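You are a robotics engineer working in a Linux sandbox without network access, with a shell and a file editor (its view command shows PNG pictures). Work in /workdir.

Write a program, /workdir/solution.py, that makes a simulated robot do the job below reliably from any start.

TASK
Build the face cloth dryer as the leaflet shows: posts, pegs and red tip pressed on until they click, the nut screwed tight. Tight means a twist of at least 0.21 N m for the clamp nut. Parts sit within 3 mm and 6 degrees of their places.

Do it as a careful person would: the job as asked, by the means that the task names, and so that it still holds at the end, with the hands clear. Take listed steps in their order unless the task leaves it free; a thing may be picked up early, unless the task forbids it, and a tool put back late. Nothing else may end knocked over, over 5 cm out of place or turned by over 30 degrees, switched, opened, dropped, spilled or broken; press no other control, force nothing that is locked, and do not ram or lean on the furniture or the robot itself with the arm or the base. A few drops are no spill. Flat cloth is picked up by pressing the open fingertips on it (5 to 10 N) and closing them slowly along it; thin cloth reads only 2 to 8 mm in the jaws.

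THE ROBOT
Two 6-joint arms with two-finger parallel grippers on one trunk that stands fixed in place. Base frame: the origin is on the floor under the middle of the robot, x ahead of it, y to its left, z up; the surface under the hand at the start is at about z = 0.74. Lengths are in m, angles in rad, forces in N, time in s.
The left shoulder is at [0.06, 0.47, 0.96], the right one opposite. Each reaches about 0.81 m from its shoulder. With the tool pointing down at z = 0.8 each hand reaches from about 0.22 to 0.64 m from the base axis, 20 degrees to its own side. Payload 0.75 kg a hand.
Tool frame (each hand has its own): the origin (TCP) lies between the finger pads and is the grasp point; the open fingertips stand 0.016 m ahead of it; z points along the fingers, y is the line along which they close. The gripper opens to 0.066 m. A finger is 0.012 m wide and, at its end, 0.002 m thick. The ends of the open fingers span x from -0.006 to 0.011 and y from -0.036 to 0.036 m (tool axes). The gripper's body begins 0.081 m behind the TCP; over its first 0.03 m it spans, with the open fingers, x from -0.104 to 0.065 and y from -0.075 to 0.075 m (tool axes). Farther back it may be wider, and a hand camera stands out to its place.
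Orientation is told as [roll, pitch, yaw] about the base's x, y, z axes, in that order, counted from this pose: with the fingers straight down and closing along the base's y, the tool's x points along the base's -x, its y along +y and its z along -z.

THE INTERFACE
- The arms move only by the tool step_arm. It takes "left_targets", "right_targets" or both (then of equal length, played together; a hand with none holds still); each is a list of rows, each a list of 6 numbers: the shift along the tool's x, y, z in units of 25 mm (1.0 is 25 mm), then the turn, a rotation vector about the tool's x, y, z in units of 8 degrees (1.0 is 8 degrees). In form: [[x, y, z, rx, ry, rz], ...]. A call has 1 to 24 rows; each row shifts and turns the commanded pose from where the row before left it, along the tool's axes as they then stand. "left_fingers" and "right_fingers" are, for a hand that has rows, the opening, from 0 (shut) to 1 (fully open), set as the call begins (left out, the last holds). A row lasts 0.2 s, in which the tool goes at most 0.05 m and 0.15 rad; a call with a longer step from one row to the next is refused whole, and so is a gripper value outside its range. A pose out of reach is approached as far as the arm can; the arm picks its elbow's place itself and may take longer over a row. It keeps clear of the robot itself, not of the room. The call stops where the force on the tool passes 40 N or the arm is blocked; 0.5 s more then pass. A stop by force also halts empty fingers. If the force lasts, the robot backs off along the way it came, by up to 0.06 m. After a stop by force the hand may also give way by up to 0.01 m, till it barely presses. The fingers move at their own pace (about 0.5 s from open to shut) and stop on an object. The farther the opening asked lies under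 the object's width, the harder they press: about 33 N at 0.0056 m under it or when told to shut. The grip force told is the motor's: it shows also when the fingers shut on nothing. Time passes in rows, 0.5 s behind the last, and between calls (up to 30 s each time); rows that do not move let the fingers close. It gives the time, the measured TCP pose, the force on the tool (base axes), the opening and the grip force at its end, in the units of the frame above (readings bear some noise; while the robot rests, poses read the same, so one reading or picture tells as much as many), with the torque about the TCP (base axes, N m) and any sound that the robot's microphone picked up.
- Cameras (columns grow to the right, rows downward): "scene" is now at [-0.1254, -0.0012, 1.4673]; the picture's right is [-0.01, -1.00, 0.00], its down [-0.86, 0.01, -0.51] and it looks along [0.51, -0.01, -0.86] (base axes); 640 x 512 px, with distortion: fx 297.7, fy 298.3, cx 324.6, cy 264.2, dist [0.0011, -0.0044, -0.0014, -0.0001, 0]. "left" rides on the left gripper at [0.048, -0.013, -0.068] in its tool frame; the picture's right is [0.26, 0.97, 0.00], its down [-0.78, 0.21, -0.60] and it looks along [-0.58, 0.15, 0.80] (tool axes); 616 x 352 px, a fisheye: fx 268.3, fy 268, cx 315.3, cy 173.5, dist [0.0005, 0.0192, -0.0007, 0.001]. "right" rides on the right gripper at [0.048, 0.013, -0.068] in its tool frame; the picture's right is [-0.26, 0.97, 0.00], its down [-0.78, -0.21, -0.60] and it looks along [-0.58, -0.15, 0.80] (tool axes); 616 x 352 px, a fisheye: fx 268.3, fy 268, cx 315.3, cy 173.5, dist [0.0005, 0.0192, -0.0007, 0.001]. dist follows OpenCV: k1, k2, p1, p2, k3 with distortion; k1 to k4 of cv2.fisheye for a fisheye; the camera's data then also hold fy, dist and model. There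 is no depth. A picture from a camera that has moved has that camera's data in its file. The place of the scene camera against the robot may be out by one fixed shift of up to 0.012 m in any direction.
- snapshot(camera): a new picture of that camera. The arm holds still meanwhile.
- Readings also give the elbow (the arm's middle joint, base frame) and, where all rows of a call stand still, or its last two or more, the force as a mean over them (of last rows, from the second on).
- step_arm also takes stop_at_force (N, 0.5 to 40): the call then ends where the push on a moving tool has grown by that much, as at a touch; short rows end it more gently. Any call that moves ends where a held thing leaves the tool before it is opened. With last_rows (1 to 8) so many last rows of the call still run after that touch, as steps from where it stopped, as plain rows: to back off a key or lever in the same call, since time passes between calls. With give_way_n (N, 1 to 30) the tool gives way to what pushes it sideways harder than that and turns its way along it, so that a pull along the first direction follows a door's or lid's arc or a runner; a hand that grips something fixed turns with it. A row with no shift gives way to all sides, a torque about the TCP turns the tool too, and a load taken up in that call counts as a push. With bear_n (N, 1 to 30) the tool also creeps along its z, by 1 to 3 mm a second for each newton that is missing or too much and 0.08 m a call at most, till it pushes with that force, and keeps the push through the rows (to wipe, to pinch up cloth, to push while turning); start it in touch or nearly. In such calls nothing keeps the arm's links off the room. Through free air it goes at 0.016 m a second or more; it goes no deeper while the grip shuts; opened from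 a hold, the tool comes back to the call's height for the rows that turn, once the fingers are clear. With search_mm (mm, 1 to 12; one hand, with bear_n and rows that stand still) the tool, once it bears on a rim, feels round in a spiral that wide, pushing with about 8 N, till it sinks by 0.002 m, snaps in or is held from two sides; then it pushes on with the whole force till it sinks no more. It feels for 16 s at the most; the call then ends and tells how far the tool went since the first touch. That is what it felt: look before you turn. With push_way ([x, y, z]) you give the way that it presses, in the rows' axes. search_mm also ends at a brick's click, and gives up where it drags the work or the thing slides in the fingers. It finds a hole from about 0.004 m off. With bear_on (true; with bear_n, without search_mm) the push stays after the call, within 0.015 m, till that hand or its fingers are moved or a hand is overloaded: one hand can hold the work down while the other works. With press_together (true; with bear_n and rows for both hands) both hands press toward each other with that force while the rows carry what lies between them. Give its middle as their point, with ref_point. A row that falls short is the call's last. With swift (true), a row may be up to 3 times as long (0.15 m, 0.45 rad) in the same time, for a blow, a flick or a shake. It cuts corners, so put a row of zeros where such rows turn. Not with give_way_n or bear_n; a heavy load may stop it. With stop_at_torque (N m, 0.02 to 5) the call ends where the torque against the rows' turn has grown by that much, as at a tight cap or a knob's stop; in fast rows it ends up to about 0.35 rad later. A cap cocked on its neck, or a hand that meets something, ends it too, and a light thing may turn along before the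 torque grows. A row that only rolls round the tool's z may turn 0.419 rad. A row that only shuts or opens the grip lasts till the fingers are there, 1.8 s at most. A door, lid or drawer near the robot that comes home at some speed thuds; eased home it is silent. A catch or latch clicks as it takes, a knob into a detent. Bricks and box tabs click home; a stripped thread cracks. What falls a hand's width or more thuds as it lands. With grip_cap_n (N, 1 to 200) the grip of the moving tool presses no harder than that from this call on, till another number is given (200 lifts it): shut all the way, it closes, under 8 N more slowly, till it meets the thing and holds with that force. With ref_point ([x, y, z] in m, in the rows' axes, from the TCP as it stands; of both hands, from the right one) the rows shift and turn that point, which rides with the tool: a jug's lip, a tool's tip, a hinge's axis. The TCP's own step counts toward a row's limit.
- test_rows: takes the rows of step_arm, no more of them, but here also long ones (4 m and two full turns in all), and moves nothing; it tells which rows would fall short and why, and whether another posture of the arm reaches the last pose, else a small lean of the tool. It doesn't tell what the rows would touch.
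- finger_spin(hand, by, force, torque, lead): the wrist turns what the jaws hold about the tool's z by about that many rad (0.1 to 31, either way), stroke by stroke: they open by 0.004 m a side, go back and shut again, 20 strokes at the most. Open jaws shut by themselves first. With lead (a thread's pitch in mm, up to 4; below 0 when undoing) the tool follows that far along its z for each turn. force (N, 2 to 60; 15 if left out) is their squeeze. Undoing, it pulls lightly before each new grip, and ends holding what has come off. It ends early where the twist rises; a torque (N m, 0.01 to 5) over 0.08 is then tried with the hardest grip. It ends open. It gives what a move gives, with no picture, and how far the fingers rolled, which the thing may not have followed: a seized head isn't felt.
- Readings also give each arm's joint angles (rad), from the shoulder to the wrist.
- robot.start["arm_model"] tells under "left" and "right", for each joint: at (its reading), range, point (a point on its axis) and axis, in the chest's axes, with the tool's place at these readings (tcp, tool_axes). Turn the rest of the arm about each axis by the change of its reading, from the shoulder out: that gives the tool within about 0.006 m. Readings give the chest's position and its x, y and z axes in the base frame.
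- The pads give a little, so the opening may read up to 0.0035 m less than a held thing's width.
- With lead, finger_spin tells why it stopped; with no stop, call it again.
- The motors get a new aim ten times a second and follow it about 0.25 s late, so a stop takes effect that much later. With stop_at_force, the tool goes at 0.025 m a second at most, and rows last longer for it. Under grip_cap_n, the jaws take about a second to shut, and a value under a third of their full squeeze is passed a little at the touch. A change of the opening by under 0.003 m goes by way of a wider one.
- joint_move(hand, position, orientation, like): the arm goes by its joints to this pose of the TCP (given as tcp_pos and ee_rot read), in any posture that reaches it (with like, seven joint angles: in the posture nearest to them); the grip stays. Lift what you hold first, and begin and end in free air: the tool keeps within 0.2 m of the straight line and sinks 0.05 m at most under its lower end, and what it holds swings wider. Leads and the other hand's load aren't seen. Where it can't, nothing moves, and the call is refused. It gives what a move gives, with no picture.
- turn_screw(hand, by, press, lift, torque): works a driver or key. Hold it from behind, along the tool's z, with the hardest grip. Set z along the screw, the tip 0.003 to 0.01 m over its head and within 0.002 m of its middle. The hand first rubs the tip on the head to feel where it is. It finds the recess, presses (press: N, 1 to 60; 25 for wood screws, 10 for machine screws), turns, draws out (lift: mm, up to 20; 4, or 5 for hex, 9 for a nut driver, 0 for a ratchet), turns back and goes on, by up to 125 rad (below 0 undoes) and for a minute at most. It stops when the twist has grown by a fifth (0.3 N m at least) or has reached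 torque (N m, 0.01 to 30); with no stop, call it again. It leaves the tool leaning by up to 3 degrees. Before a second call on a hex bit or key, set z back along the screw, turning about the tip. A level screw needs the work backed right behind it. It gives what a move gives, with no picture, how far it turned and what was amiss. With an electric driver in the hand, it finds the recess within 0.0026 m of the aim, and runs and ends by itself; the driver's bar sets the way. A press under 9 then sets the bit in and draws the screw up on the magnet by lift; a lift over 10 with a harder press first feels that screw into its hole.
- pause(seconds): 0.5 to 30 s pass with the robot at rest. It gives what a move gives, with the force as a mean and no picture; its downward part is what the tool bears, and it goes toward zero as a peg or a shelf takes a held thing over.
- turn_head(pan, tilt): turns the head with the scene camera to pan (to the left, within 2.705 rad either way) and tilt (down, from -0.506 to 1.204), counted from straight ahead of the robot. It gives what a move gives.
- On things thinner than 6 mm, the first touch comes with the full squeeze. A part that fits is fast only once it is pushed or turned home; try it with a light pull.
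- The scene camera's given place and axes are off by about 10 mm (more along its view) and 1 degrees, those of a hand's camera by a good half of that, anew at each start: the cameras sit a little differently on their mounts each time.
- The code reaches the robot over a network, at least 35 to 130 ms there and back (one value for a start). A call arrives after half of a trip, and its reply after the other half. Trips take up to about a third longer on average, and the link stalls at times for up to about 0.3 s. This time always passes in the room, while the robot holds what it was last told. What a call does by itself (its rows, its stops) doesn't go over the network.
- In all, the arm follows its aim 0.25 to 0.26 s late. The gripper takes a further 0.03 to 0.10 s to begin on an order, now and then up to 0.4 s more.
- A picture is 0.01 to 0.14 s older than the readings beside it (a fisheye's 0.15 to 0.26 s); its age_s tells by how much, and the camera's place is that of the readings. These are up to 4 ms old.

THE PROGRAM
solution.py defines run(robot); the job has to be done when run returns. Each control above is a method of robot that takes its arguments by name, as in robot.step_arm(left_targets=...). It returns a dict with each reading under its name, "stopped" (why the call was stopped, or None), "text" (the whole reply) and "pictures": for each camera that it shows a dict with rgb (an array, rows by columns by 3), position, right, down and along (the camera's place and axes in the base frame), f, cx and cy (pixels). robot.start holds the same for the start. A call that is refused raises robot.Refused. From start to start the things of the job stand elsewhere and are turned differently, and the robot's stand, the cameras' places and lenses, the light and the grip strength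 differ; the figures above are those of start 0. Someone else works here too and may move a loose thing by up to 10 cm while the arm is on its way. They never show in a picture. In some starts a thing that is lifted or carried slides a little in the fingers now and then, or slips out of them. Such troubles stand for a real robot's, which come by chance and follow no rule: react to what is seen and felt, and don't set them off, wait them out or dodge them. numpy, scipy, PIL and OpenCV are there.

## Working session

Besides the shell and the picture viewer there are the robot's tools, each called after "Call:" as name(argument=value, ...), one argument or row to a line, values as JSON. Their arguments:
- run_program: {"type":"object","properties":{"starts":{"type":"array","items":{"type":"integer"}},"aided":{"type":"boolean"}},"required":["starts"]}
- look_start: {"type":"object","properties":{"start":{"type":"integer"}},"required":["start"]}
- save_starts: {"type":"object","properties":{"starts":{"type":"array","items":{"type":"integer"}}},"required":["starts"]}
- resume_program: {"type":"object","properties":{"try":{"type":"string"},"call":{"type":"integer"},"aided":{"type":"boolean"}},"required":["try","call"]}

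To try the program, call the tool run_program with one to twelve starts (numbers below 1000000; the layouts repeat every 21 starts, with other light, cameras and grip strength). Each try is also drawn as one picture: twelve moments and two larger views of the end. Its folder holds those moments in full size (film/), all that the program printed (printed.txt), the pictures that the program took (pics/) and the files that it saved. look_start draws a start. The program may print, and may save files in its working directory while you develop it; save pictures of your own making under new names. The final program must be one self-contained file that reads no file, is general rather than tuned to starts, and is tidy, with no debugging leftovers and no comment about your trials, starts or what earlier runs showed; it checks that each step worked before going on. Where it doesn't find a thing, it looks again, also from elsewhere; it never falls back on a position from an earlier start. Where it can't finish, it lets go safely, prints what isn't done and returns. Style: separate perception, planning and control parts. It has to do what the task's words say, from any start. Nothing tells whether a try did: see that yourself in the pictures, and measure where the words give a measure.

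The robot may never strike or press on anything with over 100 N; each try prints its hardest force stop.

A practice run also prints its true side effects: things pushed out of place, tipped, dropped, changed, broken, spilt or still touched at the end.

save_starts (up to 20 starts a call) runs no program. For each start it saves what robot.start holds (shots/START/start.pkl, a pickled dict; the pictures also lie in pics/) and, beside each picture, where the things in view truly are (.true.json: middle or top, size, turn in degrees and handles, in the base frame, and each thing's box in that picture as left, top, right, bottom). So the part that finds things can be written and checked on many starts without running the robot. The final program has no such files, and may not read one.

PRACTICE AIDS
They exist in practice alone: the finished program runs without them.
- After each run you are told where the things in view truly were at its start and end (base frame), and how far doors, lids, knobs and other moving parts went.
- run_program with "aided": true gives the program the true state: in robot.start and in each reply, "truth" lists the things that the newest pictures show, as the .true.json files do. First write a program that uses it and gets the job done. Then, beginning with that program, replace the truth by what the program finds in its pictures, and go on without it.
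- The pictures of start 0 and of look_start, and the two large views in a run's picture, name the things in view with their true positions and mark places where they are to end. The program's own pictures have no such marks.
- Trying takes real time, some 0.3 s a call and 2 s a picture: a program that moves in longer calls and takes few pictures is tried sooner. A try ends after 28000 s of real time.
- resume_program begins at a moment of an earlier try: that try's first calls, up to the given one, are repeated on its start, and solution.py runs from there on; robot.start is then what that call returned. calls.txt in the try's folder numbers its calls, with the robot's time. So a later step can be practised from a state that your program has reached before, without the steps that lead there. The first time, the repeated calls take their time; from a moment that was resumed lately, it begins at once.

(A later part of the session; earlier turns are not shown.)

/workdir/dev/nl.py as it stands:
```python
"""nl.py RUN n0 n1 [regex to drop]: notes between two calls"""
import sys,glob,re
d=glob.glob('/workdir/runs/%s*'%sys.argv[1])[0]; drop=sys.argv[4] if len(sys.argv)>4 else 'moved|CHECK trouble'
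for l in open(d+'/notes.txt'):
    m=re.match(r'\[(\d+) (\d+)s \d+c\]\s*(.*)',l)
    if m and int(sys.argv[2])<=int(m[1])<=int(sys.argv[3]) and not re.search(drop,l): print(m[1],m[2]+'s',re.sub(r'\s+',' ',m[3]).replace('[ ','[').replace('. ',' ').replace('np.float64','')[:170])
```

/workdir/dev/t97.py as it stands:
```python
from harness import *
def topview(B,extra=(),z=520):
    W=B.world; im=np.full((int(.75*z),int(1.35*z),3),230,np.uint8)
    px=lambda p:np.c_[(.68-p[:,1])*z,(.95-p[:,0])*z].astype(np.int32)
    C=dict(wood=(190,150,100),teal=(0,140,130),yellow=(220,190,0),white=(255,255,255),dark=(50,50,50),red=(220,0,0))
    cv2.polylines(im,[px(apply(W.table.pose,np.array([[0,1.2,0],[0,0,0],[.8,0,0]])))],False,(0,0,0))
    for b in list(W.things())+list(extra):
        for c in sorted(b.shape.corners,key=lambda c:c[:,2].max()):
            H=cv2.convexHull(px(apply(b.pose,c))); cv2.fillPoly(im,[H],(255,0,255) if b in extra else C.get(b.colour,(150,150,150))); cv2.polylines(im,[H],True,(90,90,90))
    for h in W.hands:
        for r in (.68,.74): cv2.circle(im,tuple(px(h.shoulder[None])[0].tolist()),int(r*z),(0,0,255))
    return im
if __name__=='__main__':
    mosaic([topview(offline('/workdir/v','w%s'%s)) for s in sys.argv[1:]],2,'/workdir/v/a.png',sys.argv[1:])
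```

```bash
cd /workdir/src; head -c 29000 h_planner.py
```

```text
# ======================================================================
# Planning: grasps, routes, places and viewpoints
# ======================================================================

class Trouble(Exception):
    """A step did not go as planned."""


class World:
    """What is known of the table and of the things on it."""

    def __init__(self, hands):
        self.hands, self.parts = hands, make_parts()
        self.height = 0.74
        self.stand = Body("robot's stand", slab_shape(-300, 190, -700, 700, -300, 0), pose=shift(z=0.85))
        self.table = Body("table", slab_shape(0, 900, 0, 1800, -60, 0))
        self.wall = Body("wall", slab_shape(-700, 900, -200, -30, -100, 900))
        self.neighbour = Body("next table", slab_shape(0, 900, 1270, 1800, 0, 110))
        self.set_table(shift(0.25, -0.59, self.height))
        self.board, self.rack = Body("board", board_shape(), "wood"), Body("rack", rack_shape(), "wood")
        self.leaflet = Body("leaflet", leaflet_shape(), "white")
        self.foot = self.parts["foot"][0]
        self.surveyed = self.foot_placed = False
        self.imagined = []

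    def set_table(self, corner):
        """Place the table by its near right corner, with the wall on its right and the next table on its left."""
        self.table.pose = self.wall.pose = self.neighbour.pose = corner
        self.front_edge = corner[0, 3] + corner[0, 1] * (-0.1 - corner[1, 3])

    def things(self, *without):
        """All that has a known place, but for the robot and the bare table."""
        every = [self.board, self.rack, self.leaflet] + [part for parts in self.parts.values() for part in parts]
        return [body for body in every if body.pose is not None and body not in without]

    def obstacles(self, *without):
        return [self.table, self.stand, self.wall, self.neighbour] + self.imagined + self.things(*without)

    def finished(self, site):
        """The bodies of the dryer as it will stand at this site, by name."""
        bodies = {"foot": [self.foot.moved(frame(self.foot.pose[:3, :3], site))]}
        for name, under, seats in STEPS:
            bodies[name] = [self.parts[name][0].moved(parent.pose @ seat) for parent in bodies[under] for seat in seats]
        return bodies

    @contextmanager
    def imagining(self, dryer, name):
        """Take the dryer as an obstacle, as far as it will be built when the last part of this name is fetched."""
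        names = list(dryer)[:list(dryer).index(name) + (len(dryer[name]) > 1)]
        self.imagined = [body for earlier in names for body in dryer[earlier]]
        try:
            yield
        finally:
            self.imagined = []

    def built(self):
        return [self.foot] + [part for parts in self.parts.values() for part in parts if part.parent]

    def above(self, part):
        """A part of the dryer and all that it carries."""
        return [part] + [body for other in self.built() if other.parent is part for body in self.above(other)]

    def correct(self, part, pose):
        """Give a part of the dryer a new pose. What it carries follows, and a post draws along what is under it."""
        twist, upper = offset(pose, part.pose), self.above(part)
        change = nudge(shift(*part.pose[:3, 3]), twist) @ shift(*-part.pose[:3, 3])
        drawn = shift(*twist[:3] * (part.name != "arm"))
        for body in self.built():
            body.pose = (change if body in upper else drawn) @ body.pose

    def straighten(self):
        """Set the crown upright, and its arms and pegs on their seats but for their swing."""
        post, hub = (self.parts[name][0] for name in ("threaded post", "hub"))
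        self.correct(post, frame(turn_onto(post.pose[:3, 2], EZ), hub.middle) @ shift(*-hub.middle) @ post.pose)
        for part in self.parts["arm"] + self.parts["peg"]:
            if part.parent:
                seat = part.parent.pose @ part.seat
                part.pose = seat @ frame(rz(np.clip(offset(part.pose, seat)[5], -0.08, 0.08)))

    def open_steps(self):
        """The leaflet's steps that are not done: the part's name, and the free places for it."""
        steps = []
        for name, under, seats in STEPS:
            places = [(parent, seat) for parent in self.parts[under] for seat in seats if not any(
                part.parent is parent and np.allclose(part.seat[:3, 3], seat[:3, 3], atol=MM) for part in self.parts[name])]
            steps += [(name, places)] if places else []
        return steps

    def loose(self, *without):
        return [body for body in self.things(self.foot, *without) if isinstance(body, Part) and not body.parent]


class Choices:
    """For each grip of a kind, the cheapest way to take it up or to set it down with one hand."""

    def __init__(self, hand, poses, costs, postures, gaps):
        """costs, postures and gaps have a row for each pose of the part and a column for each grip."""
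        self.hand, self.which = hand, costs.argmin(0)
        column = np.arange(costs.shape[1])
        self.poses, self.costs = poses[self.which], costs[self.which, column]
        self.postures, self.gaps = postures[self.which, column], gaps[self.which, column]


class Planner:
    HOVER, LIFT, BACK = 55 * MM, 35 * MM, 35 * MM
    HANDOVER, REGRASP = 0.9, 1.2

    def __init__(self, world, rng):
        self.world, self.rng = world, rng

    def _choices(self, hand, poses, grips, widths, lift, back, rate, exact=False):
        """Rate all reachable pairs of pose and grip, with the fingers well apart or, failing that, less.

        Exact moves need a well bent wrist.
        """
        tools = (poses[:, None] @ grips).reshape(-1, 4, 4)
        widths = np.tile(widths, len(poses))
        postures, strain = hand.postures(tools, raised(tools, lift), tools @ shift(z=-back))
        strain = strain + 1.5 * exact * ramp(np.abs(postures[:, 4]), 0.6, 0.25)
        live = np.flatnonzero(np.isfinite(strain) & (apply_each(tools, EZ * -0.14)[:, 2] > self.world.height + 0.04))
        tall = self.world.obstacles(*(part for part in self.world.loose() if part.colour or part in (hand.load, hand.other.load)))
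        for step in (0, back / 2, back):
            live = live[hand.link_room(hand.nearest(tools[live] @ shift(z=-step), postures[live]), tall, 5 * MM) > 0]
        costs, gaps = np.full(len(tools), np.inf), np.zeros(len(tools))
        for gap, extra in ((Kind.GAP, 0.0), (2.3 * MM, 0.5)):
            cost = strain[live] + extra + rate(tools[live], widths[live], gap)
            better = cost < costs[live]
            costs[live[better]], gaps[live[better]] = cost[better], gap
            live = live[cost > strain[live] + 0.5]
        shape = (len(poses), len(grips))
        return Choices(hand, poses, costs.reshape(shape), postures.reshape(*shape, 6), gaps.reshape(shape))

    @staticmethod
    def _rate(checks, cost=0.0):
        """Add penalties for lack of room to a cost. Each check: tools, openings, obstacles, least and ample room, weight."""
        cost = cost + np.zeros(len(checks[0][0]))
        for tools, openings, obstacles, least, ample, weight in checks:
            live = np.flatnonzero(np.isfinite(cost))
            room = gripper_room(tools[live], openings[live], obstacles, ample)
            cost[live] += np.where(room > least, weight * ramp(room, ample, least) ** 2, np.inf)
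        return cost

    def pickings(self, hand, part, pose=None):
        """The ways to pick the part up from where it lies, or from another pose."""
        kind, pose = part.kind, part.pose if pose is None else pose
        loose = self.world.loose(part)
        firm = self.world.obstacles(part, *loose)

        def rate(tools, widths, gap):
            wide = widths + 2 * gap
            return self._rate([(tools, wide, firm, 0.6 * MM, 1.2 * MM, 0.2), (tools, widths, firm, 0.4 * MM, 0.5 * MM, 0),
                               (tools @ shift(z=-5 * MM), wide, firm, 0.6 * MM, 4 * MM, 1),
                               (tools, wide, loose, -3 * MM, 3 * MM, 3), (tools, widths, loose, -3 * MM, 1 * MM, 2)] +
                              [(trip, wide, firm + loose, -1 * MM, 4 * MM, 1) for trip in
                               (tools @ shift(z=-15 * MM), tools @ shift(z=-30 * MM), raised(tools, 15 * MM))] +
                              [(trip, wide, firm + loose, 4 * MM, 10 * MM, 0.5) for trip in
                               (tools @ shift(z=-self.HOVER), raised(tools, self.LIFT))])

        tools, widths, costs, _ = kind.approaches
        choices = self._choices(hand, pose @ kind.shape.copies, tools, widths, self.LIFT, self.HOVER, rate)
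        under_another = kind.cloud.room(raised(pose, 6 * MM)[None], loose, 0.0)[0] < -1.5 * MM
        choices.costs += costs + 2.0 * under_another
        return choices

    def placings(self, hand, part, goals, joining, held=False):
        """The ways to join the part, or to put it down, at any of the goals; for the grip in hand or for all."""
        kind, obstacles = part.kind, self.world.obstacles(part)
        if held:
            grips, widths, flaws = hand.grip[None], np.array([hand.width]), np.array([kind.flaw_of(hand.grip)])
        else:
            grips, widths, flaws = kind.grips, kind.widths, kind.flaws + 0.5 * kind.weakness
        flaws = flaws if joining else np.zeros(len(grips))
        lift = kind.lift if joining else self.LIFT
        least, ample = (1.5 * MM, 6 * MM) if joining else (-1 * MM, 0)

        def rate(tools, widths, gap):
            wide = widths + 2 * gap
            return self._rate([(tools, wide, obstacles, least, ample, 0.6)] +
                              [(trip, wide, obstacles, 2 * MM, 6 * MM, 0.4) for trip in
                               (tools @ shift(z=-15 * MM), raised(tools, lift / 2))] +
                              [(trip, wide, obstacles, 4 * MM, 10 * MM, 0.4) for trip in
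                               (tools @ shift(z=-self.BACK), raised(tools, lift))])

        poses = (np.array(goals)[:, None] @ kind.shape.copies).reshape(-1, 4, 4)
        usable = np.where(np.isfinite(flaws)[:, None, None], grips, np.nan)
        choices = self._choices(hand, poses, usable, widths, lift, self.BACK, rate, exact=joining)
        choices.costs += flaws
        choices.which //= len(kind.shape.copies)
        return choices

    @staticmethod
    def partners(kind, grip, width):
        """For each grip of the kind, the cost of sharing the part with this one, and the best copy of it."""
        grips = (kind.shape.copies[:, None] @ kind.grips).reshape(-1, 4, 4)
        wide = np.tile(kind.widths + 2 * kind.GAP, len(kind.shape.copies))
        cost = np.where(grips[:, :3, 2] @ grip[:3, 2] < 0.5, 0.0, np.inf)
        for mine, theirs in ((0, 0), (0, 0.025), (0.025, 0)):
            live = np.flatnonzero(np.isfinite(cost))
            room = gripper_room(grips[live] @ shift(z=-theirs), wide[live],
                                gripper_bodies(grip @ shift(z=-mine), width + 2 * kind.GAP), 12 * MM)
            cost[live] = np.maximum(cost[live], np.where(room > 4 * MM, 0.6 * ramp(room, 12 * MM, 4 * MM), np.inf))
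        cost = cost.reshape(-1, len(kind.grips))
        return cost.min(0), cost.argmin(0)

    def prospects(self, part, goals):
        """For each hand and grip, the cost of joining the part with at most 0, 1, 2 and 3 handovers on the way."""
        kind, hands = part.kind, self.world.hands
        levels = [{hand: self.placings(hand, part, goals, joining=True).costs for hand in hands}]
        for _ in range(0 if kind.stands else 3):
            level = {hand: costs.copy() for hand, costs in levels[-1].items()}
            for hand in hands:
                onward = levels[-1][hand.other] + kind.weakness
                for i in varied(kind.grips, onward, 14):
                    if i not in kind.partners:
                        kind.partners[i] = self.partners(kind, kind.grips[i], kind.widths[i])[0]
                    np.minimum(level[hand], self.HANDOVER + kind.partners[i] + onward[i], out=level[hand])
            levels.append(level)
        return levels

    def best_pick(self, parts, onward, poses=None):
        """Of all parts, hands and grips the cheapest, counting the way onward: cost, part, choices, grip."""
        options = [(np.inf, None, None, None)]
        for part, pose in zip(parts, poses or [None] * len(parts)):
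            for hand in self.world.hands:
                if np.isfinite(onward[hand]).any():
                    choices = self.pickings(hand, part, pose)
                    total = choices.costs + onward[hand][part.kind.approaches[3]] + part.failures * self.rng.random(len(choices.costs)) * 0.5
                    options.append((total.min() + 0.3 * part.failures, part, choices, total.argmin()))
        return min(options, key=lambda option: option[0])

    def ways_to_lie(self, hand):
        """Lists of turns in which to put the held part down: as it is best taken again, flat anyhow, and as low as the grip allows."""
        shape = hand.load.shape
        yield None
        if not hand.load.kind.stands:
            corners, turns = np.vstack(shape.corners) - shape.middle, Rotation.random(600, self.rng).as_matrix()
            yield [R for R in shape.rests if np.ptp(corners @ R[2]) < 1.1 * shape.radius]
            for steep in (0.65, 0.9):
                yield sorted(turns[turns[:, 2] @ hand.grip[:3, 2] < -steep], key=lambda R: np.ptp(corners @ R[2]))[:3]

    def spots(self, part, rate, keep_off=(), lying=None):
        """For one free place after another, best first by their rating, the poses in which the part may rest there."""
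        world, shape, cloud = self.world, part.shape, part.kind.cloud
        boards = [world.board, world.rack]
        others = world.things(part, *boards) + list(keep_off)
        places = apply(world.table.pose, grid([0.03, 0.05 + shape.radius, 0], [0.5, 1.08 - shape.radius, 0], 0.012).reshape(-1, 3))
        places[:, 2] = ground_at(places, boards, world.height)
        room = np.min([body.shape.distance(apply(inv(body.pose), places + EZ * height))
                       for body in others for height in (4 * MM, 12 * MM)], 0)
        score = np.where(room > 0.02, rate(places) + 0.5 * ramp(room - shape.radius, 0.045, 0), np.inf)
        corners = np.vstack(shape.corners) - shape.middle
        lying = lying or (shape.rests[:1] if part.kind.stands else shape.rests[1:3])
        turns = [rz(yaw) @ R for R in lying for yaw in np.arange(0, 360, 30 if shape.symmetry == 1 else 360) * DEG]
        rests = np.array([frame(R, -EZ * (corners @ R[2]).min()) for R in turns])
        outlines = corners @ rests[:, :3, :3].transpose(0, 2, 1) * (1 + 8 * MM / shape.radius)
        for i in np.argsort(score)[:np.isfinite(score).sum()]:
            if np.isfinite(score[i]):
                around = places[i] + outlines
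                level = (ground_at(around, boards, world.height) == places[i, 2]) & (around[..., 0] > world.front_edge + 0.01)
                poses = shift(*places[i]) @ rests[level.all(1)] @ shift(*-shape.middle)
                poses = poses[cloud.room(raised(poses, 8 * MM), boards, 8 * MM) > 7 * MM]
                poses = poses[cloud.room(poses, others, 15 * MM) > 14 * MM]
                if len(poses):
                    score[np.linalg.norm(places - places[i], axis=1) < 0.04] = np.inf
                    yield list(poses)

    def handy_spots(self, part, hand, site, keep_off=(), lying=None):
        """Free places that are easy for this hand, not far from the part and not near the dryer's site or the table's edge."""
        def rate(places):
            from_site, from_part = (np.linalg.norm((places - point)[:, :2], axis=1) for point in (site, part.middle))
            at_edge = ramp(places[:, 0] - self.world.front_edge - part.shape.radius, 0.06, 0) * (3 if lying else 0.5)
            return 8 * np.abs(hand.reach(places) - 0.42) + 2 * ramp(from_site, 0.3, 0.1) + from_part + at_edge

        return self.spots(part, rate, keep_off, lying)

    def best_move(self, part, poses):
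        """The cheapest way for one hand to take the part to one of these poses: cost, choices, grip."""
        ends = {hand: self.placings(hand, part, poses, joining=False).costs for hand in self.world.hands}
        imagined, self.world.imagined = self.world.imagined, []
        cost, _, choices, i = self.best_pick([part], ends)
        self.world.imagined = imagined
        return cost, choices, i

    def ferry_spots(self, part, onward, keep_off):
        """Free places, best first, from which a hand can take the part onward; and what that costs."""
        receiver = min(onward, key=lambda hand: onward[hand].min())
        near_part = receiver.reach(part.middle) < 0.7

        def rate(places):
            far = [hand.reach(places) for hand in (receiver, receiver.other)]
            return 3 * ramp(far[0], 0.48, 0.75) ** 2 + (0.2 if near_part else 2) * ramp(far[1], 0.5, 0.75) ** 2

        spots = list(islice(self.spots(part, rate, keep_off), 8))
        costs = [self.best_pick([part], onward, poses[:1])[0] for poses in spots]
        return [(costs[i], spots[i]) for i in np.argsort(costs) if np.isfinite(costs[i])]

    def _drag_ways(self, part, limit):
        """Free straight ways to drag a part, best first by the cost of taking it at their end, which is under the limit."""
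        world, cloud, others = self.world, part.kind.cloud, self.world.things(part) + [self.world.wall]
        ways = np.array([[*way, 0] for length in (0.03, 0.055, 0.09) for way in regular(24, length)])
        stations = np.array([shift(*way * share + EZ * 3 * MM) for way in ways for share in np.linspace(0, 1, 8)]) @ part.pose
        room = cloud.room(stations, others, 2.5 * MM).reshape(len(ways), -1)
        ways = ways[(room.min(1) > room[:, 0] - MM) & (part.middle[0] + ways[:, 0] > world.front_edge + part.shape.radius)]
        reach = np.min([hand.reach(part.middle + ways) for hand in world.hands], 0)
        order, anyhow = np.argsort(np.abs(reach - 0.45)), {hand: np.zeros(len(part.kind.grips)) for hand in world.hands}
        best = np.r_[order[:8], order[8::3]]
        costs = np.array([min(self.best_pick([part], anyhow, [shift(*way) @ part.pose])[0], 6) for way in ways[best]])
        return [ways[best[i]] for i in np.argsort(costs + 10 * np.abs(reach[best] - 0.45))[:10] if costs[i] < limit]

    def _drag_spots(self, part, way, behind, count):
        """Random places for the fingertips to begin a drag: on the ground behind the part, or on its top."""
        skin = apply(part.pose, part.kind.cloud.points.reshape(-1, 3))
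        spine = part.pose @ (shift(*part.shape.middle) if part.shape.spine is None else part.shape.spine)
        if behind:
            spots = part.middle - unit(way) * self.rng.uniform(0.3, 1.3, (count, 1)) * part.shape.radius
            spots[:, 2] = ground_at(spots, self.world.things(), self.world.height) + 4 * MM
        else:
            spots = apply(spine, EZ * self.rng.uniform(-0.3, 0.3, (count, 1)) * part.shape.radius)
            spots -= unit(way) * (6 if part.kind.raked else 3) * MM
            spots[:, 2] = skin[np.argsort(np.linalg.norm(skin[:, :2] - spine[:2, 3], axis=1))[:len(skin) // 5], 2].max()
        return spots

    def dragging(self, part, limit=np.inf, count=3000):
        """How to drag a part with the shut fingertips: hand, posture, tool, way and whether from behind; or None."""
        hand, obstacles = min(self.world.hands, key=lambda hand: hand.reach(part.middle)), self.world.obstacles(part)
        shut = np.zeros(count)
        for behind, way in product([True] * part.kind.raked + [False], self._drag_ways(part, limit)):
            spots = self._drag_spots(part, way, behind, count)
            tools = self._pointing(hand, spots, [-0.8, -1.1, -np.pi], [0.8, 0, np.pi])
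            tools[:, :3, 3] = spots - tools[:, :3, :3] @ FINGERTIP + np.abs(tools[:, 2, :1]) * EZ * 5 * MM
            stations = [shift(*way * share) @ tools for share in (0, 0.5, 1)]
            postures, costs = hand.postures(*stations, raised(tools, self.LIFT), raised(stations[-1], self.LIFT))
            costs = costs + behind * (30 * np.linalg.norm(spots - part.middle, axis=1) + 0.5 * np.abs(tools[:, :3, 0] @ unit(way)))
            checks = [(station, shut, obstacles, 1.5 * MM, 8 * MM, 0.5) for station in stations]
            checks += [(raised(station, self.LIFT), shut + 30 * MM, obstacles, 8 * MM, 20 * MM, 0.5) for station in stations[::2]]
            costs = self._rate(checks + behind * [(tools, shut, [part], 0.5 * MM, 3 * MM, 0.3)], costs)
            costs[hand.link_room(np.nan_to_num(postures), obstacles, 5 * MM) <= 0] = np.inf
            if np.isfinite(costs.min()):
                return hand, postures[costs.argmin()], tools[costs.argmin()], way, behind
        return None

    def meeting(self, giver, grip, count=12000):
        """Postures of both hands for a handover to this grip, or None."""
        world, taker, part = self.world, giver.other, giver.load
        poses = np.tile(np.eye(4), (count, 1, 1))
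        poses[:, :3, :3] = Rotation.random(count, self.rng).as_matrix()
        poses[:, :3, 3] = self.rng.uniform([world.front_edge + 0.1, -0.25, world.height + 0.1],
                                           [world.front_edge + 0.28, 0.25, world.height + 0.52], (count, 3))
        poses = poses @ shift(*-part.shape.middle)
        mine, theirs = poses @ giver.grip, poses @ grip
        (given, cost), (taken, strain) = (hand.postures(tools, tools @ shift(z=-self.HOVER))
                                          for hand, tools in ((giver, mine), (taker, theirs)))
        cost = cost + strain + 1.5 * poses[:, 2, 3] + 0.05 * np.abs(given - giver.joints).max(1)
        order, obstacles = np.argsort(np.nan_to_num(cost, nan=np.inf))[:np.isfinite(cost).sum()], world.obstacles(part)
        for first in range(0, len(order), 300):
            best = order[first:first + 300]
            for hand, q in ((giver, given), (taker, taken)):
                best = best[hand.room(q[best], obstacles, 31 * MM) > 30 * MM]
            for i in best:
                if min(giver.link_room(given[i], taker.bodies(taken[i]), 0.02)[0],
                       taker.link_room(taken[i], giver.bodies(given[i]), 0.02)[0]) > 0.01:
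                    return given[i], taken[i]
        return None

    def _pointing(self, hand, targets, low, high):
        """Randomly turned tool frames; their yaw counts from the bearing of each target, their pitch from straight down."""
        bearing = np.arctan2(*(targets - hand.shoulder)[:, 1::-1].T)
        angles = self.rng.uniform(low, high, (len(targets), 3)) + bearing[:, None] * EX
        tools = np.tile(np.eye(4), (len(targets), 1, 1))
        tools[:, :3, :3] = Rotation.from_euler("ZYZ", angles + [0, np.pi, 0]).as_matrix()
        return tools

    def views(self, hand, targets, distances, elevations, obstacles, margin):
        """Random free postures, one try for each target, from which the camera looks at it; and their strain."""
        mount = hand.rig.mount
        tools = self._pointing(hand, targets, [-1.3, -1.7, -np.pi], [1.3, 0.5, np.pi])
        sight = tools[:, :3, :3] @ mount[:3, :3] @ unit([0, -0.2, 1])
        eyes = targets - sight * self.rng.uniform(*distances, (len(targets), 1))
        tools[:, :3, 3] = eyes - tools[:, :3, :3] @ mount[:3, 3]
        steep = np.arcsin(-sight[:, 2]) / DEG
        postures, strain = hand.postures(tools[(steep > elevations[0]) & (steep < elevations[1])])
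        postures, strain = postures[np.isfinite(strain)], strain[np.isfinite(strain)]
        free = hand.room(postures, obstacles, margin + MM) > margin
        return postures[free], strain[free]

    def best_view(self, hand, points, blockers, obstacles, eye, depth):
        """A posture from which the camera sees most of these points, across the sight from another eye; or None."""
        middle = points.mean(0)
        near = 0.1 + np.ptp(points, axis=0).max() / 3
        postures, strain = self.views(hand, np.tile(middle, (1200, 1)), (near, near + depth), (10, 60), obstacles, 22 * MM)
        eyes = (hand.tools(postures) @ hand.rig.mount)[:, :3, 3]
        cost = 0.4 * strain + 0.12 * np.abs(postures - hand.joints).max(1) + 4 * np.linalg.norm(eyes - middle, axis=1)
        cost += 0.8 * (unit(eyes - middle) @ unit(eye - middle)) ** 2
        best = np.argsort(cost)[:40]
        unseen = np.array([hidden(points, eyes[i], blockers).mean() for i in best])
        return postures[best[np.argmin(cost[best] + 2 * unseen)]] if len(best) else None

    def survey_views(self, hands, lenses, cells, count, obstacles):
        """For each hand a round of varied postures; together they see each cell from several sides."""
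        options, near = [], min(0.1 + np.ptp(cells, axis=0).max() / 2, 0.26)
        for hand in hands:
            targets = cells[self.rng.integers(len(cells), size=1500)]
            postures, strain = self.views(hand, targets, (0.77 * near, 0.33), (42, 80), obstacles, 30 * MM)
            for q, cost, camera in list(zip(postures, strain, hand.tools(postures) @ hand.rig.mount))[:250]:
                seen, lens = apply(inv(camera), cells), lenses[hand]
                sharp = np.minimum(1, (near / np.linalg.norm(seen, axis=1)) ** 2.5)
                options.append((hand, q, cost, camera, lens.lookup(lens.clear, lens.pixels(seen)) * sharp))
        rounds, covering = {hand: [] for hand in hands}, np.zeros(len(cells))
        if not options:
            return rounds
        sights, turns = np.array([o[4] for o in options]), np.array([o[3][:3, :3] for o in options])
        appeal = np.exp(-0.4 * np.array([o[2] for o in options]))
        for _ in range(count):
            best = np.argmax(appeal * (np.exp(-covering / 1.5) * (1 - np.exp(-sights / 1.5))).sum(1))
            hand, q = options[best][:2]
            rounds[hand].append(q)
            covering += sights[best]
            alike = ramp((turns * turns[best]).sum((1, 2)), 1.8, 3)
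            appeal *= np.where([o[0] is hand for o in options], 0.9 - 0.45 * alike, 1)
        return {hand: shortest_round(hand.joints, postures) for hand, postures in rounds.items()}

    def foot_site(self, lenience):
        """Where the foot should stand, or may stay: one hand must reach straight down onto the nut, and the other come near."""
        world = self.world
        left, right = world.board.middle[1], world.rack.middle[1]
        places = grid([world.front_edge + 0.055, right, 0], [0.65, left, 0], 2 * MM).reshape(-1, 3) + EZ * world.height
        places = np.vstack([places, world.foot.pose[:3, 3]])
        reach = np.sort([hand.reach(places) for hand in world.hands], 0)
        cost = np.maximum(reach[0, :, None] - [0.475, 0.495, 0.52], 0) @ [12, 60, 90] + 2 * reach[1] - 0.7 * (places[:, 1] > 0)
        cost += np.maximum(world.front_edge + [0.09, 0.07, 0.045] - places[:, :1], 0) @ [20, 50, 300]
        for board in (world.board, world.rack):
            beside = np.abs(apply(inv(board.pose), places[:-1]) - board.shape.middle) - (board.shape.high - board.shape.middle)
            cost[:-1] += np.where(np.linalg.norm(np.maximum(beside[:, :2], 0), axis=1) > 0.088, 0, 50)
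        cost[-1] -= lenience
        return places[cost.argmin()]


def varied(grips, costs, count):
    """The indices of some cheap grips that differ from each other."""
    costs, chosen = costs.copy(), []
    while len(chosen) < count and np.isfinite(costs.min()):
        i = costs.argmin()
        chosen.append(i)
        apart = np.linalg.norm(grips[:, :3, 2] - grips[i, :3, 2], axis=1) + np.linalg.norm(grips[:, :3, 3] - grips[i, :3, 3], axis=1) / 0.04
        costs += 0.3 * ramp(apart, 0.9, 0.2)
        costs[i] = np.inf
    return chosen


def shortest_round(start, postures):
    """The postures in an order that keeps the way from the start short."""
    ordered, left = [start], list(postures)
    while left:
        ordered.append(left.pop(int(np.argmin([np.abs(q - ordered[-1]).max() for q in left]))))
    return ordered[1:]
```

```bash
cd /workdir/dev; sed -n 12,36p /workdir/runs/034_start76/notes.txt | cut -c1-150; sed -n 87,100p /workdir/runs/034_start76/notes.txt | cut -c1-150; echo; python nl.py 034_start81 735 900 'moved|fits' | cut -c1-170 | head -120; ls /workdir/runs/034_start76/*.pkl /workdir/runs/034_start73/*.pkl; cat t131.py
```

```text
[67 140s 56c]  search ['hub'] [ 0.491 -0.078] [0.738 0.202]
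[82 177s 60c]  tidy arm [0.367 0.046 0.746] lane
[84 185s 60c]   look arm 0.88 [   3.5  -95.2    7.8 -122.    -8.3 -130.9]
[84 185s 61c]  tidy arm [0.366 0.046 0.752] lane
[84 185s 66c]   ferry inf + 0.06
[84 185s 69c]   ferry inf + 0.06
[84 185s 70c]   ferry inf + 0.07
[84 185s 71c]   ferry inf + 0.07
[84 185s 71c]   ferry inf + 0.07
[84 185s 72c]   ferry inf + 0.07
[84 185s 72c]   ferry inf + 0.08
[84 185s 73c]   ferry inf + 0.08
[84 185s 74c]  tidy arm [ 0.368 -0.103  0.745] lane
[86 205s 75c]   look arm 0.89 [ 0.  -0.3 -0.1  0.4 -0.8 -0. ]
[92 211s 75c]   grip arm right miss [-0.8  2.1 -1.4] width 9.8/11.1
[100 224s 79c] site [0.354 0.081 0.74 ] from [ 0.5   -0.019  0.74 ] [0.487, 0.625]
[100 224s 81c]  tidy arm [0.366 0.046 0.752] lane
[100 224s 87c]   ferry inf + 0.06
[100 224s 88c]   ferry inf + 0.07
[100 224s 90c]   ferry inf + 0.07
[100 224s 91c]   ferry inf + 0.07
[100 224s 91c]   ferry inf + 0.08
[100 224s 92c]   ferry inf + 0.08
[100 224s 92c]   ferry inf + 0.08
[100 224s 92c]   ferry inf + 0.10
[100 224s 187c] site [ 0.5   -0.019  0.74 ] from [ 0.5   -0.019  0.74 ] [0.658, 0.63]
[100 224s 189c]  tidy arm [ 0.628 -0.082  0.745] later 1.9
[103 260s 191c]   look arm 0.90 [ 0.8 -0.5  0.6  0.1 -0.8  0.5]
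[108 266s 191c]   grip arm right miss [ 0.5  2.2 -1. ] width 5.4/6.6
[118 279s 193c]  tidy nut [0.288 0.37  0.747] later inf
[118 279s 196c]   ferry 0.01 + 0.01
[118 279s 196c]   ferry 0.01 + 0.01
[118 279s 196c]   ferry 0.01 + 0.01
[118 279s 197c]   ferry 0.01 + 0.01
[118 279s 197c]   ferry 0.02 + 0.01
[118 279s 197c]   ferry 0.02 + 0.01
[118 279s 198c]   ferry 0.02 + 0.01
[118 279s 198c]   ferry 0.03 + 0.03
[118 279s 200c] CHECK foot

735 1160s joint [0.69 0.85] [0 0.6 -0.2 0.3 -0 0.2] astray [0.4 -0.3 0.8 -0.8 -1.3 40 ]
740 1165s regrip [0.6 0.6 -1 0.1 0.6 -0 ] 30.7 lean 0.1
742 1169s STROKE False -0.75 0.050 30.7 [-1.5 -1.1 0.6 -1.2 -1.2 -45.2]
743 1172s STROKE False 0.75 0.057 30.4 [-2.5 -1.4 0.2 -1.4 -0.6 -131.3]
744 1176s STROKE False 2.25 0.051 30.4 [-1.9 -0.5 -0.4 0.6 -0.6 142.5]
749 1181s joint [0.77 0.83] [1 -0.4 -0.3 0.2 -0.2 0.5] astray [0.3 -0 -0.1 -0.8 0.4 143.7]
754 1186s regrip [-0.4 -0.1 -1.2 -0 0.7 0.1] 31.2 lean 0.4
756 1190s STROKE False -0.75 0.090 31.3 [-0.1 0.1 -0.2 -0.6 -0.2 58.1]
757 1194s STROKE False 0.74 0.101 31.1 [-0.5 -0.1 -0.4 -0.2 -0.6 -27.2]
759 1200s !! the nut has slipped in the right hand
763 1202s joint [0.57 0.63] [-1.6 0.3 -0.4 0.3 0.6 0.2] astray [2.3 4.4 1.6 1.8 -1.1 -112.7]
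763 1202s joint [0.75 0.8 ] [1.1 0.5 -2.4 0.4 -0.4 -0.6] astray [-0.2 -0.3 0.2 0.5 -0 0 ]
763 1202s RESULT nut clicks 0 [-0.2 -0.3 0.2 0.5 -0 0 ]
768 1208s joint [0.8 0.81] [-0.3 0.7 1.8 -0.1 0.1 -0.6] astray [-0.2 0.3 -0.5 -0 1.7 -0.6]
774 1216s regrip [0.2 0.5 -10.8 -1.9 1 -0 ] 7.0 lean 0.8
776 1219s !! the nut has slipped in the right hand
780 1221s joint [0.74 0.82] [0.8 -0.7 0.4 -0.3 -0.5 -0 ] astray [-0.2 0 -0.7 -0.2 1.9 -0.4]
780 1221s RESULT nut clicks 0 [-0.2 0 -0.7 -0.2 1.9 -0.4]
785 1225s joint [0.7 0.79] [-0.2 -0.5 0.8 -0.4 -0.1 0 ] astray [-0.3 -0.1 -1.7 -0.1 1.5 -0.4]
791 1235s regrip [-7.4 6.2 -10.8 -0.3 1 1.1] 13.0 lean 0.5
793 1238s !! the nut slipped out of the right hand
797 1240s joint [0.71 0.84] [-0.3 0.6 -0.5 0.5 0.4 -0.2] astray [-0.3 0.1 -0.5 -1 1.3 1.6]
797 1240s RESULT nut clicks 0 [-0.3 0.1 -0.5 -1 1.3 1.6]
802 1243s joint [0.67 0.84] [-0.4 -1 0.5 -0.5 0.1 0.3] astray [-0.5 -0.3 -1.2 -1.3 1 1.3]
807 1249s joint_move ['stopped (right hand): the force on the tool passed its limit at 40 N (the readings are from after the stop); t']
810 1256s regrip [3.9 0.4 -10.3 -1.6 0.2 -0.5] 8.3 lean 0.2
812 1262s step_arm ['stopped in row 10 (right hand): the torque grew by the amount asked; the commanded pose is now the measured on']
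812 1262s STROKE True -1.25 -0.062 6.4 [-3.6 0.4 -0.7 1.2 2.2 -59.3]
818 1266s joint [0.75 0.81] [1.3 0.1 -1.4 -0 0.2 0.1] astray [0 0.1 -0.4 1.9 0.4 -58.8]
821 1269s joint_move ['stopped (right hand): the force on the tool passed its limit at 40 N (the readings are from after the stop); t']
823 1271s step_arm ['stopped in row 2 (right hand): the force on the tool passed its limit at 44 N (the readings are from after the']
824 1272s !! the right hand is blocked
829 1275s joint [0.77 0.79] [-0.1 -0.5 2 -0.2 -0.8 -0.4] astray [-0.1 0.1 -1.5 2.8 0.1 -58.7]
829 1275s RESULT nut clicks 0 [-0.1 0.1 -1.5 2.8 0.1 -58.7]
829 1275s CHECK nut1
829 1275s pick red tip 0.51 left [[0.11, 0.01]]
834 1285s look red tip 0.92 [1.1 -0.8 1.6 4.1 -1.3 -0.5]
840 1292s grip red tip left miss [-0.5 0.8 -0.6] width 16.8/17.0
848 1311s joint [0.81 0.75] [-1.5 2.3 2.8 -0.1 0.3 -0.1] astray [-0.6 3.4 27.9 0.3 -6.8 1.9]
851 1312s joint [0.81 0.82] [-0.8 1.4 -0.7 0.2 0.1 -0.1] astray [-1 0.8 18.5 -0.6 0.7 0 ]
855 1316s hover [0.2 1.1 11.7 -0.1 0.2 0.3] [0 0.]
856 1317s touch [0.8 0.7 7 -0.3 -0 0.3]
857 1320s push 4 [0.5 -0.9 1 -0 -0.3 0.3]
858 1323s push 4 [0.4 -0.9 0.8 -0 0.1 0.2]
861 1324s joint [0.91 0.61] [-1.5 1.7 0.3 0.2 0.6 0.1] astray [-0.2 0.2 1.1 1.1 0.3 1 ]
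862 1328s step_arm ['heard: snap']
862 1328s push 8 [0 -0 -0.8 0.2 0.1 0.4]
867 1331s joint [0.8 0.78] [0.6 -0.4 1 0.4 -0 -1 ] astray [-0.9 -0.2 -0.9 -1.5 5.4 0.3]
867 1331s RESULT red tip clicks 1 [-0.9 -0.2 -0.9 -1.5 5.4 0.3]
867 1331s CHECK redtip1
867 1331s pick peg 0.28 right [[0.38, 0.24], [0.38, 0.24], [0.38, 0.24], [0.38, 0.24]]
870 1340s look peg 0.71 [-0.2 -0.8 0.7 -0.7 -0.1 0.3]
876 1346s grip peg right miss [0.4 0.5 -0.2] width 29.0/30.3
877 1348s direct 0.20 handover 2.08
883 1355s crown 0.63 [1.5 -4.1 -2.3 -0.2 0.1 -0.1]
883 1355s joint [0.55 0.72] [-0.3 0.8 -0.2 -0 -0.1 -0.1] astray [-3.8 4.3 27.6 -2 2.7 0.2]
886 1357s crown 0.64 [0.7 -1 -1.1 -0.4 -0.3 -0.1]
886 1357s joint [0.51 0.75] [-0.4 0.1 0.4 -0.2 0.1 0 ] astray [-2.5 1.1 17.1 -0.2 0.5 -0 ]
890 1361s hover [-0.7 1.5 14.6 -0.1 -0 0.1] [0 0.]
891 1362s touch [0.3 -0.3 7.5 -0.8 -0.2 0.1]
892 1365s push 4 [0.5 -0.7 4 -0.5 -0.2 0.1]
893 1368s step_arm ['heard: snap']
893 1368s push 4 [1 0.1 -1 -0.1 -0 0.1]
898 1372s crown 0.60 [-0.7 0.7 -0.1 0.6 0.4 0.4]
898 1372s joint [0.8 0.61] [0.3 0.8 0.8 -0.7 -0.6 -0.9] astray [-0 0.3 0.9 -0.5 -1.5 -0.1]
898 1372s RESULT peg clicks 1 [-0 0.3 0.9 -0.5 -1.5 -0.1]
898 1372s CHECK peg1
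898 1372s pick peg 1.25 right [[0.39, 0.25], [0.39, 0.25], [0.39, 0.25], [0.39, 0.25]]
/workdir/runs/034_start73/aims.pkl
/workdir/runs/034_start73/ck_foot.pkl
/workdir/runs/034_start73/ck_survey.pkl
/workdir/runs/034_start73/ck_trouble1075.pkl
/workdir/runs/034_start73/ck_trouble1348.pkl
/workdir/runs/034_start73/ck_trouble1637.pkl
/workdir/runs/034_start73/ck_trouble1915.pkl
/workdir/runs/034_start73/ck_trouble535.pkl
/workdir/runs/034_start73/ck_trouble808.pkl
/workdir/runs/034_start73/fits.pkl
/workdir/runs/034_start73/log.pkl
/workdir/runs/034_start76/aims.pkl
/workdir/runs/034_start76/ck_arm1.pkl
/workdir/runs/034_start76/ck_arm2.pkl
/workdir/runs/034_start76/ck_arm3.pkl
/workdir/runs/034_start76/ck_arm4.pkl
/workdir/runs/034_start76/ck_arm5.pkl
/workdir/runs/034_start76/ck_arm6.pkl
/workdir/runs/034_start76/ck_coupler1.pkl
/workdir/runs/034_start76/ck_cover1.pkl
/workdir/runs/034_start76/ck_dish1.pkl
/workdir/runs/034_start76/ck_foot.pkl
/workdir/runs/034_start76/ck_hub1.pkl
/workdir/runs/034_start76/ck_shortpost1.pkl
/workdir/runs/034_start76/ck_survey.pkl
/workdir/runs/034_start76/ck_threadedpost1.pkl
/workdir/runs/034_start76/ck_trouble1091.pkl
/workdir/runs/034_start76/ck_trouble1419.pkl
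/workdir/runs/034_start76/ck_trouble1734.pkl
/workdir/runs/034_start76/ck_trouble364.pkl
/workdir/runs/034_start76/ck_trouble447.pkl
/workdir/runs/034_start76/ck_trouble542.pkl
/workdir/runs/034_start76/ck_trouble634.pkl
/workdir/runs/034_start76/ck_trouble658.pkl
/workdir/runs/034_start76/ck_trouble699.pkl
/workdir/runs/034_start76/fits.pkl
/workdir/runs/034_start76/log.pkl
from harness import *
from t97 import topview
d='/workdir/runs/033_start52'
ims=[topview(offline(d,t)) for t in ('survey','trouble284','foot')]
mosaic(ims,2,'/workdir/v/a.png',['survey','284','foot'])
```

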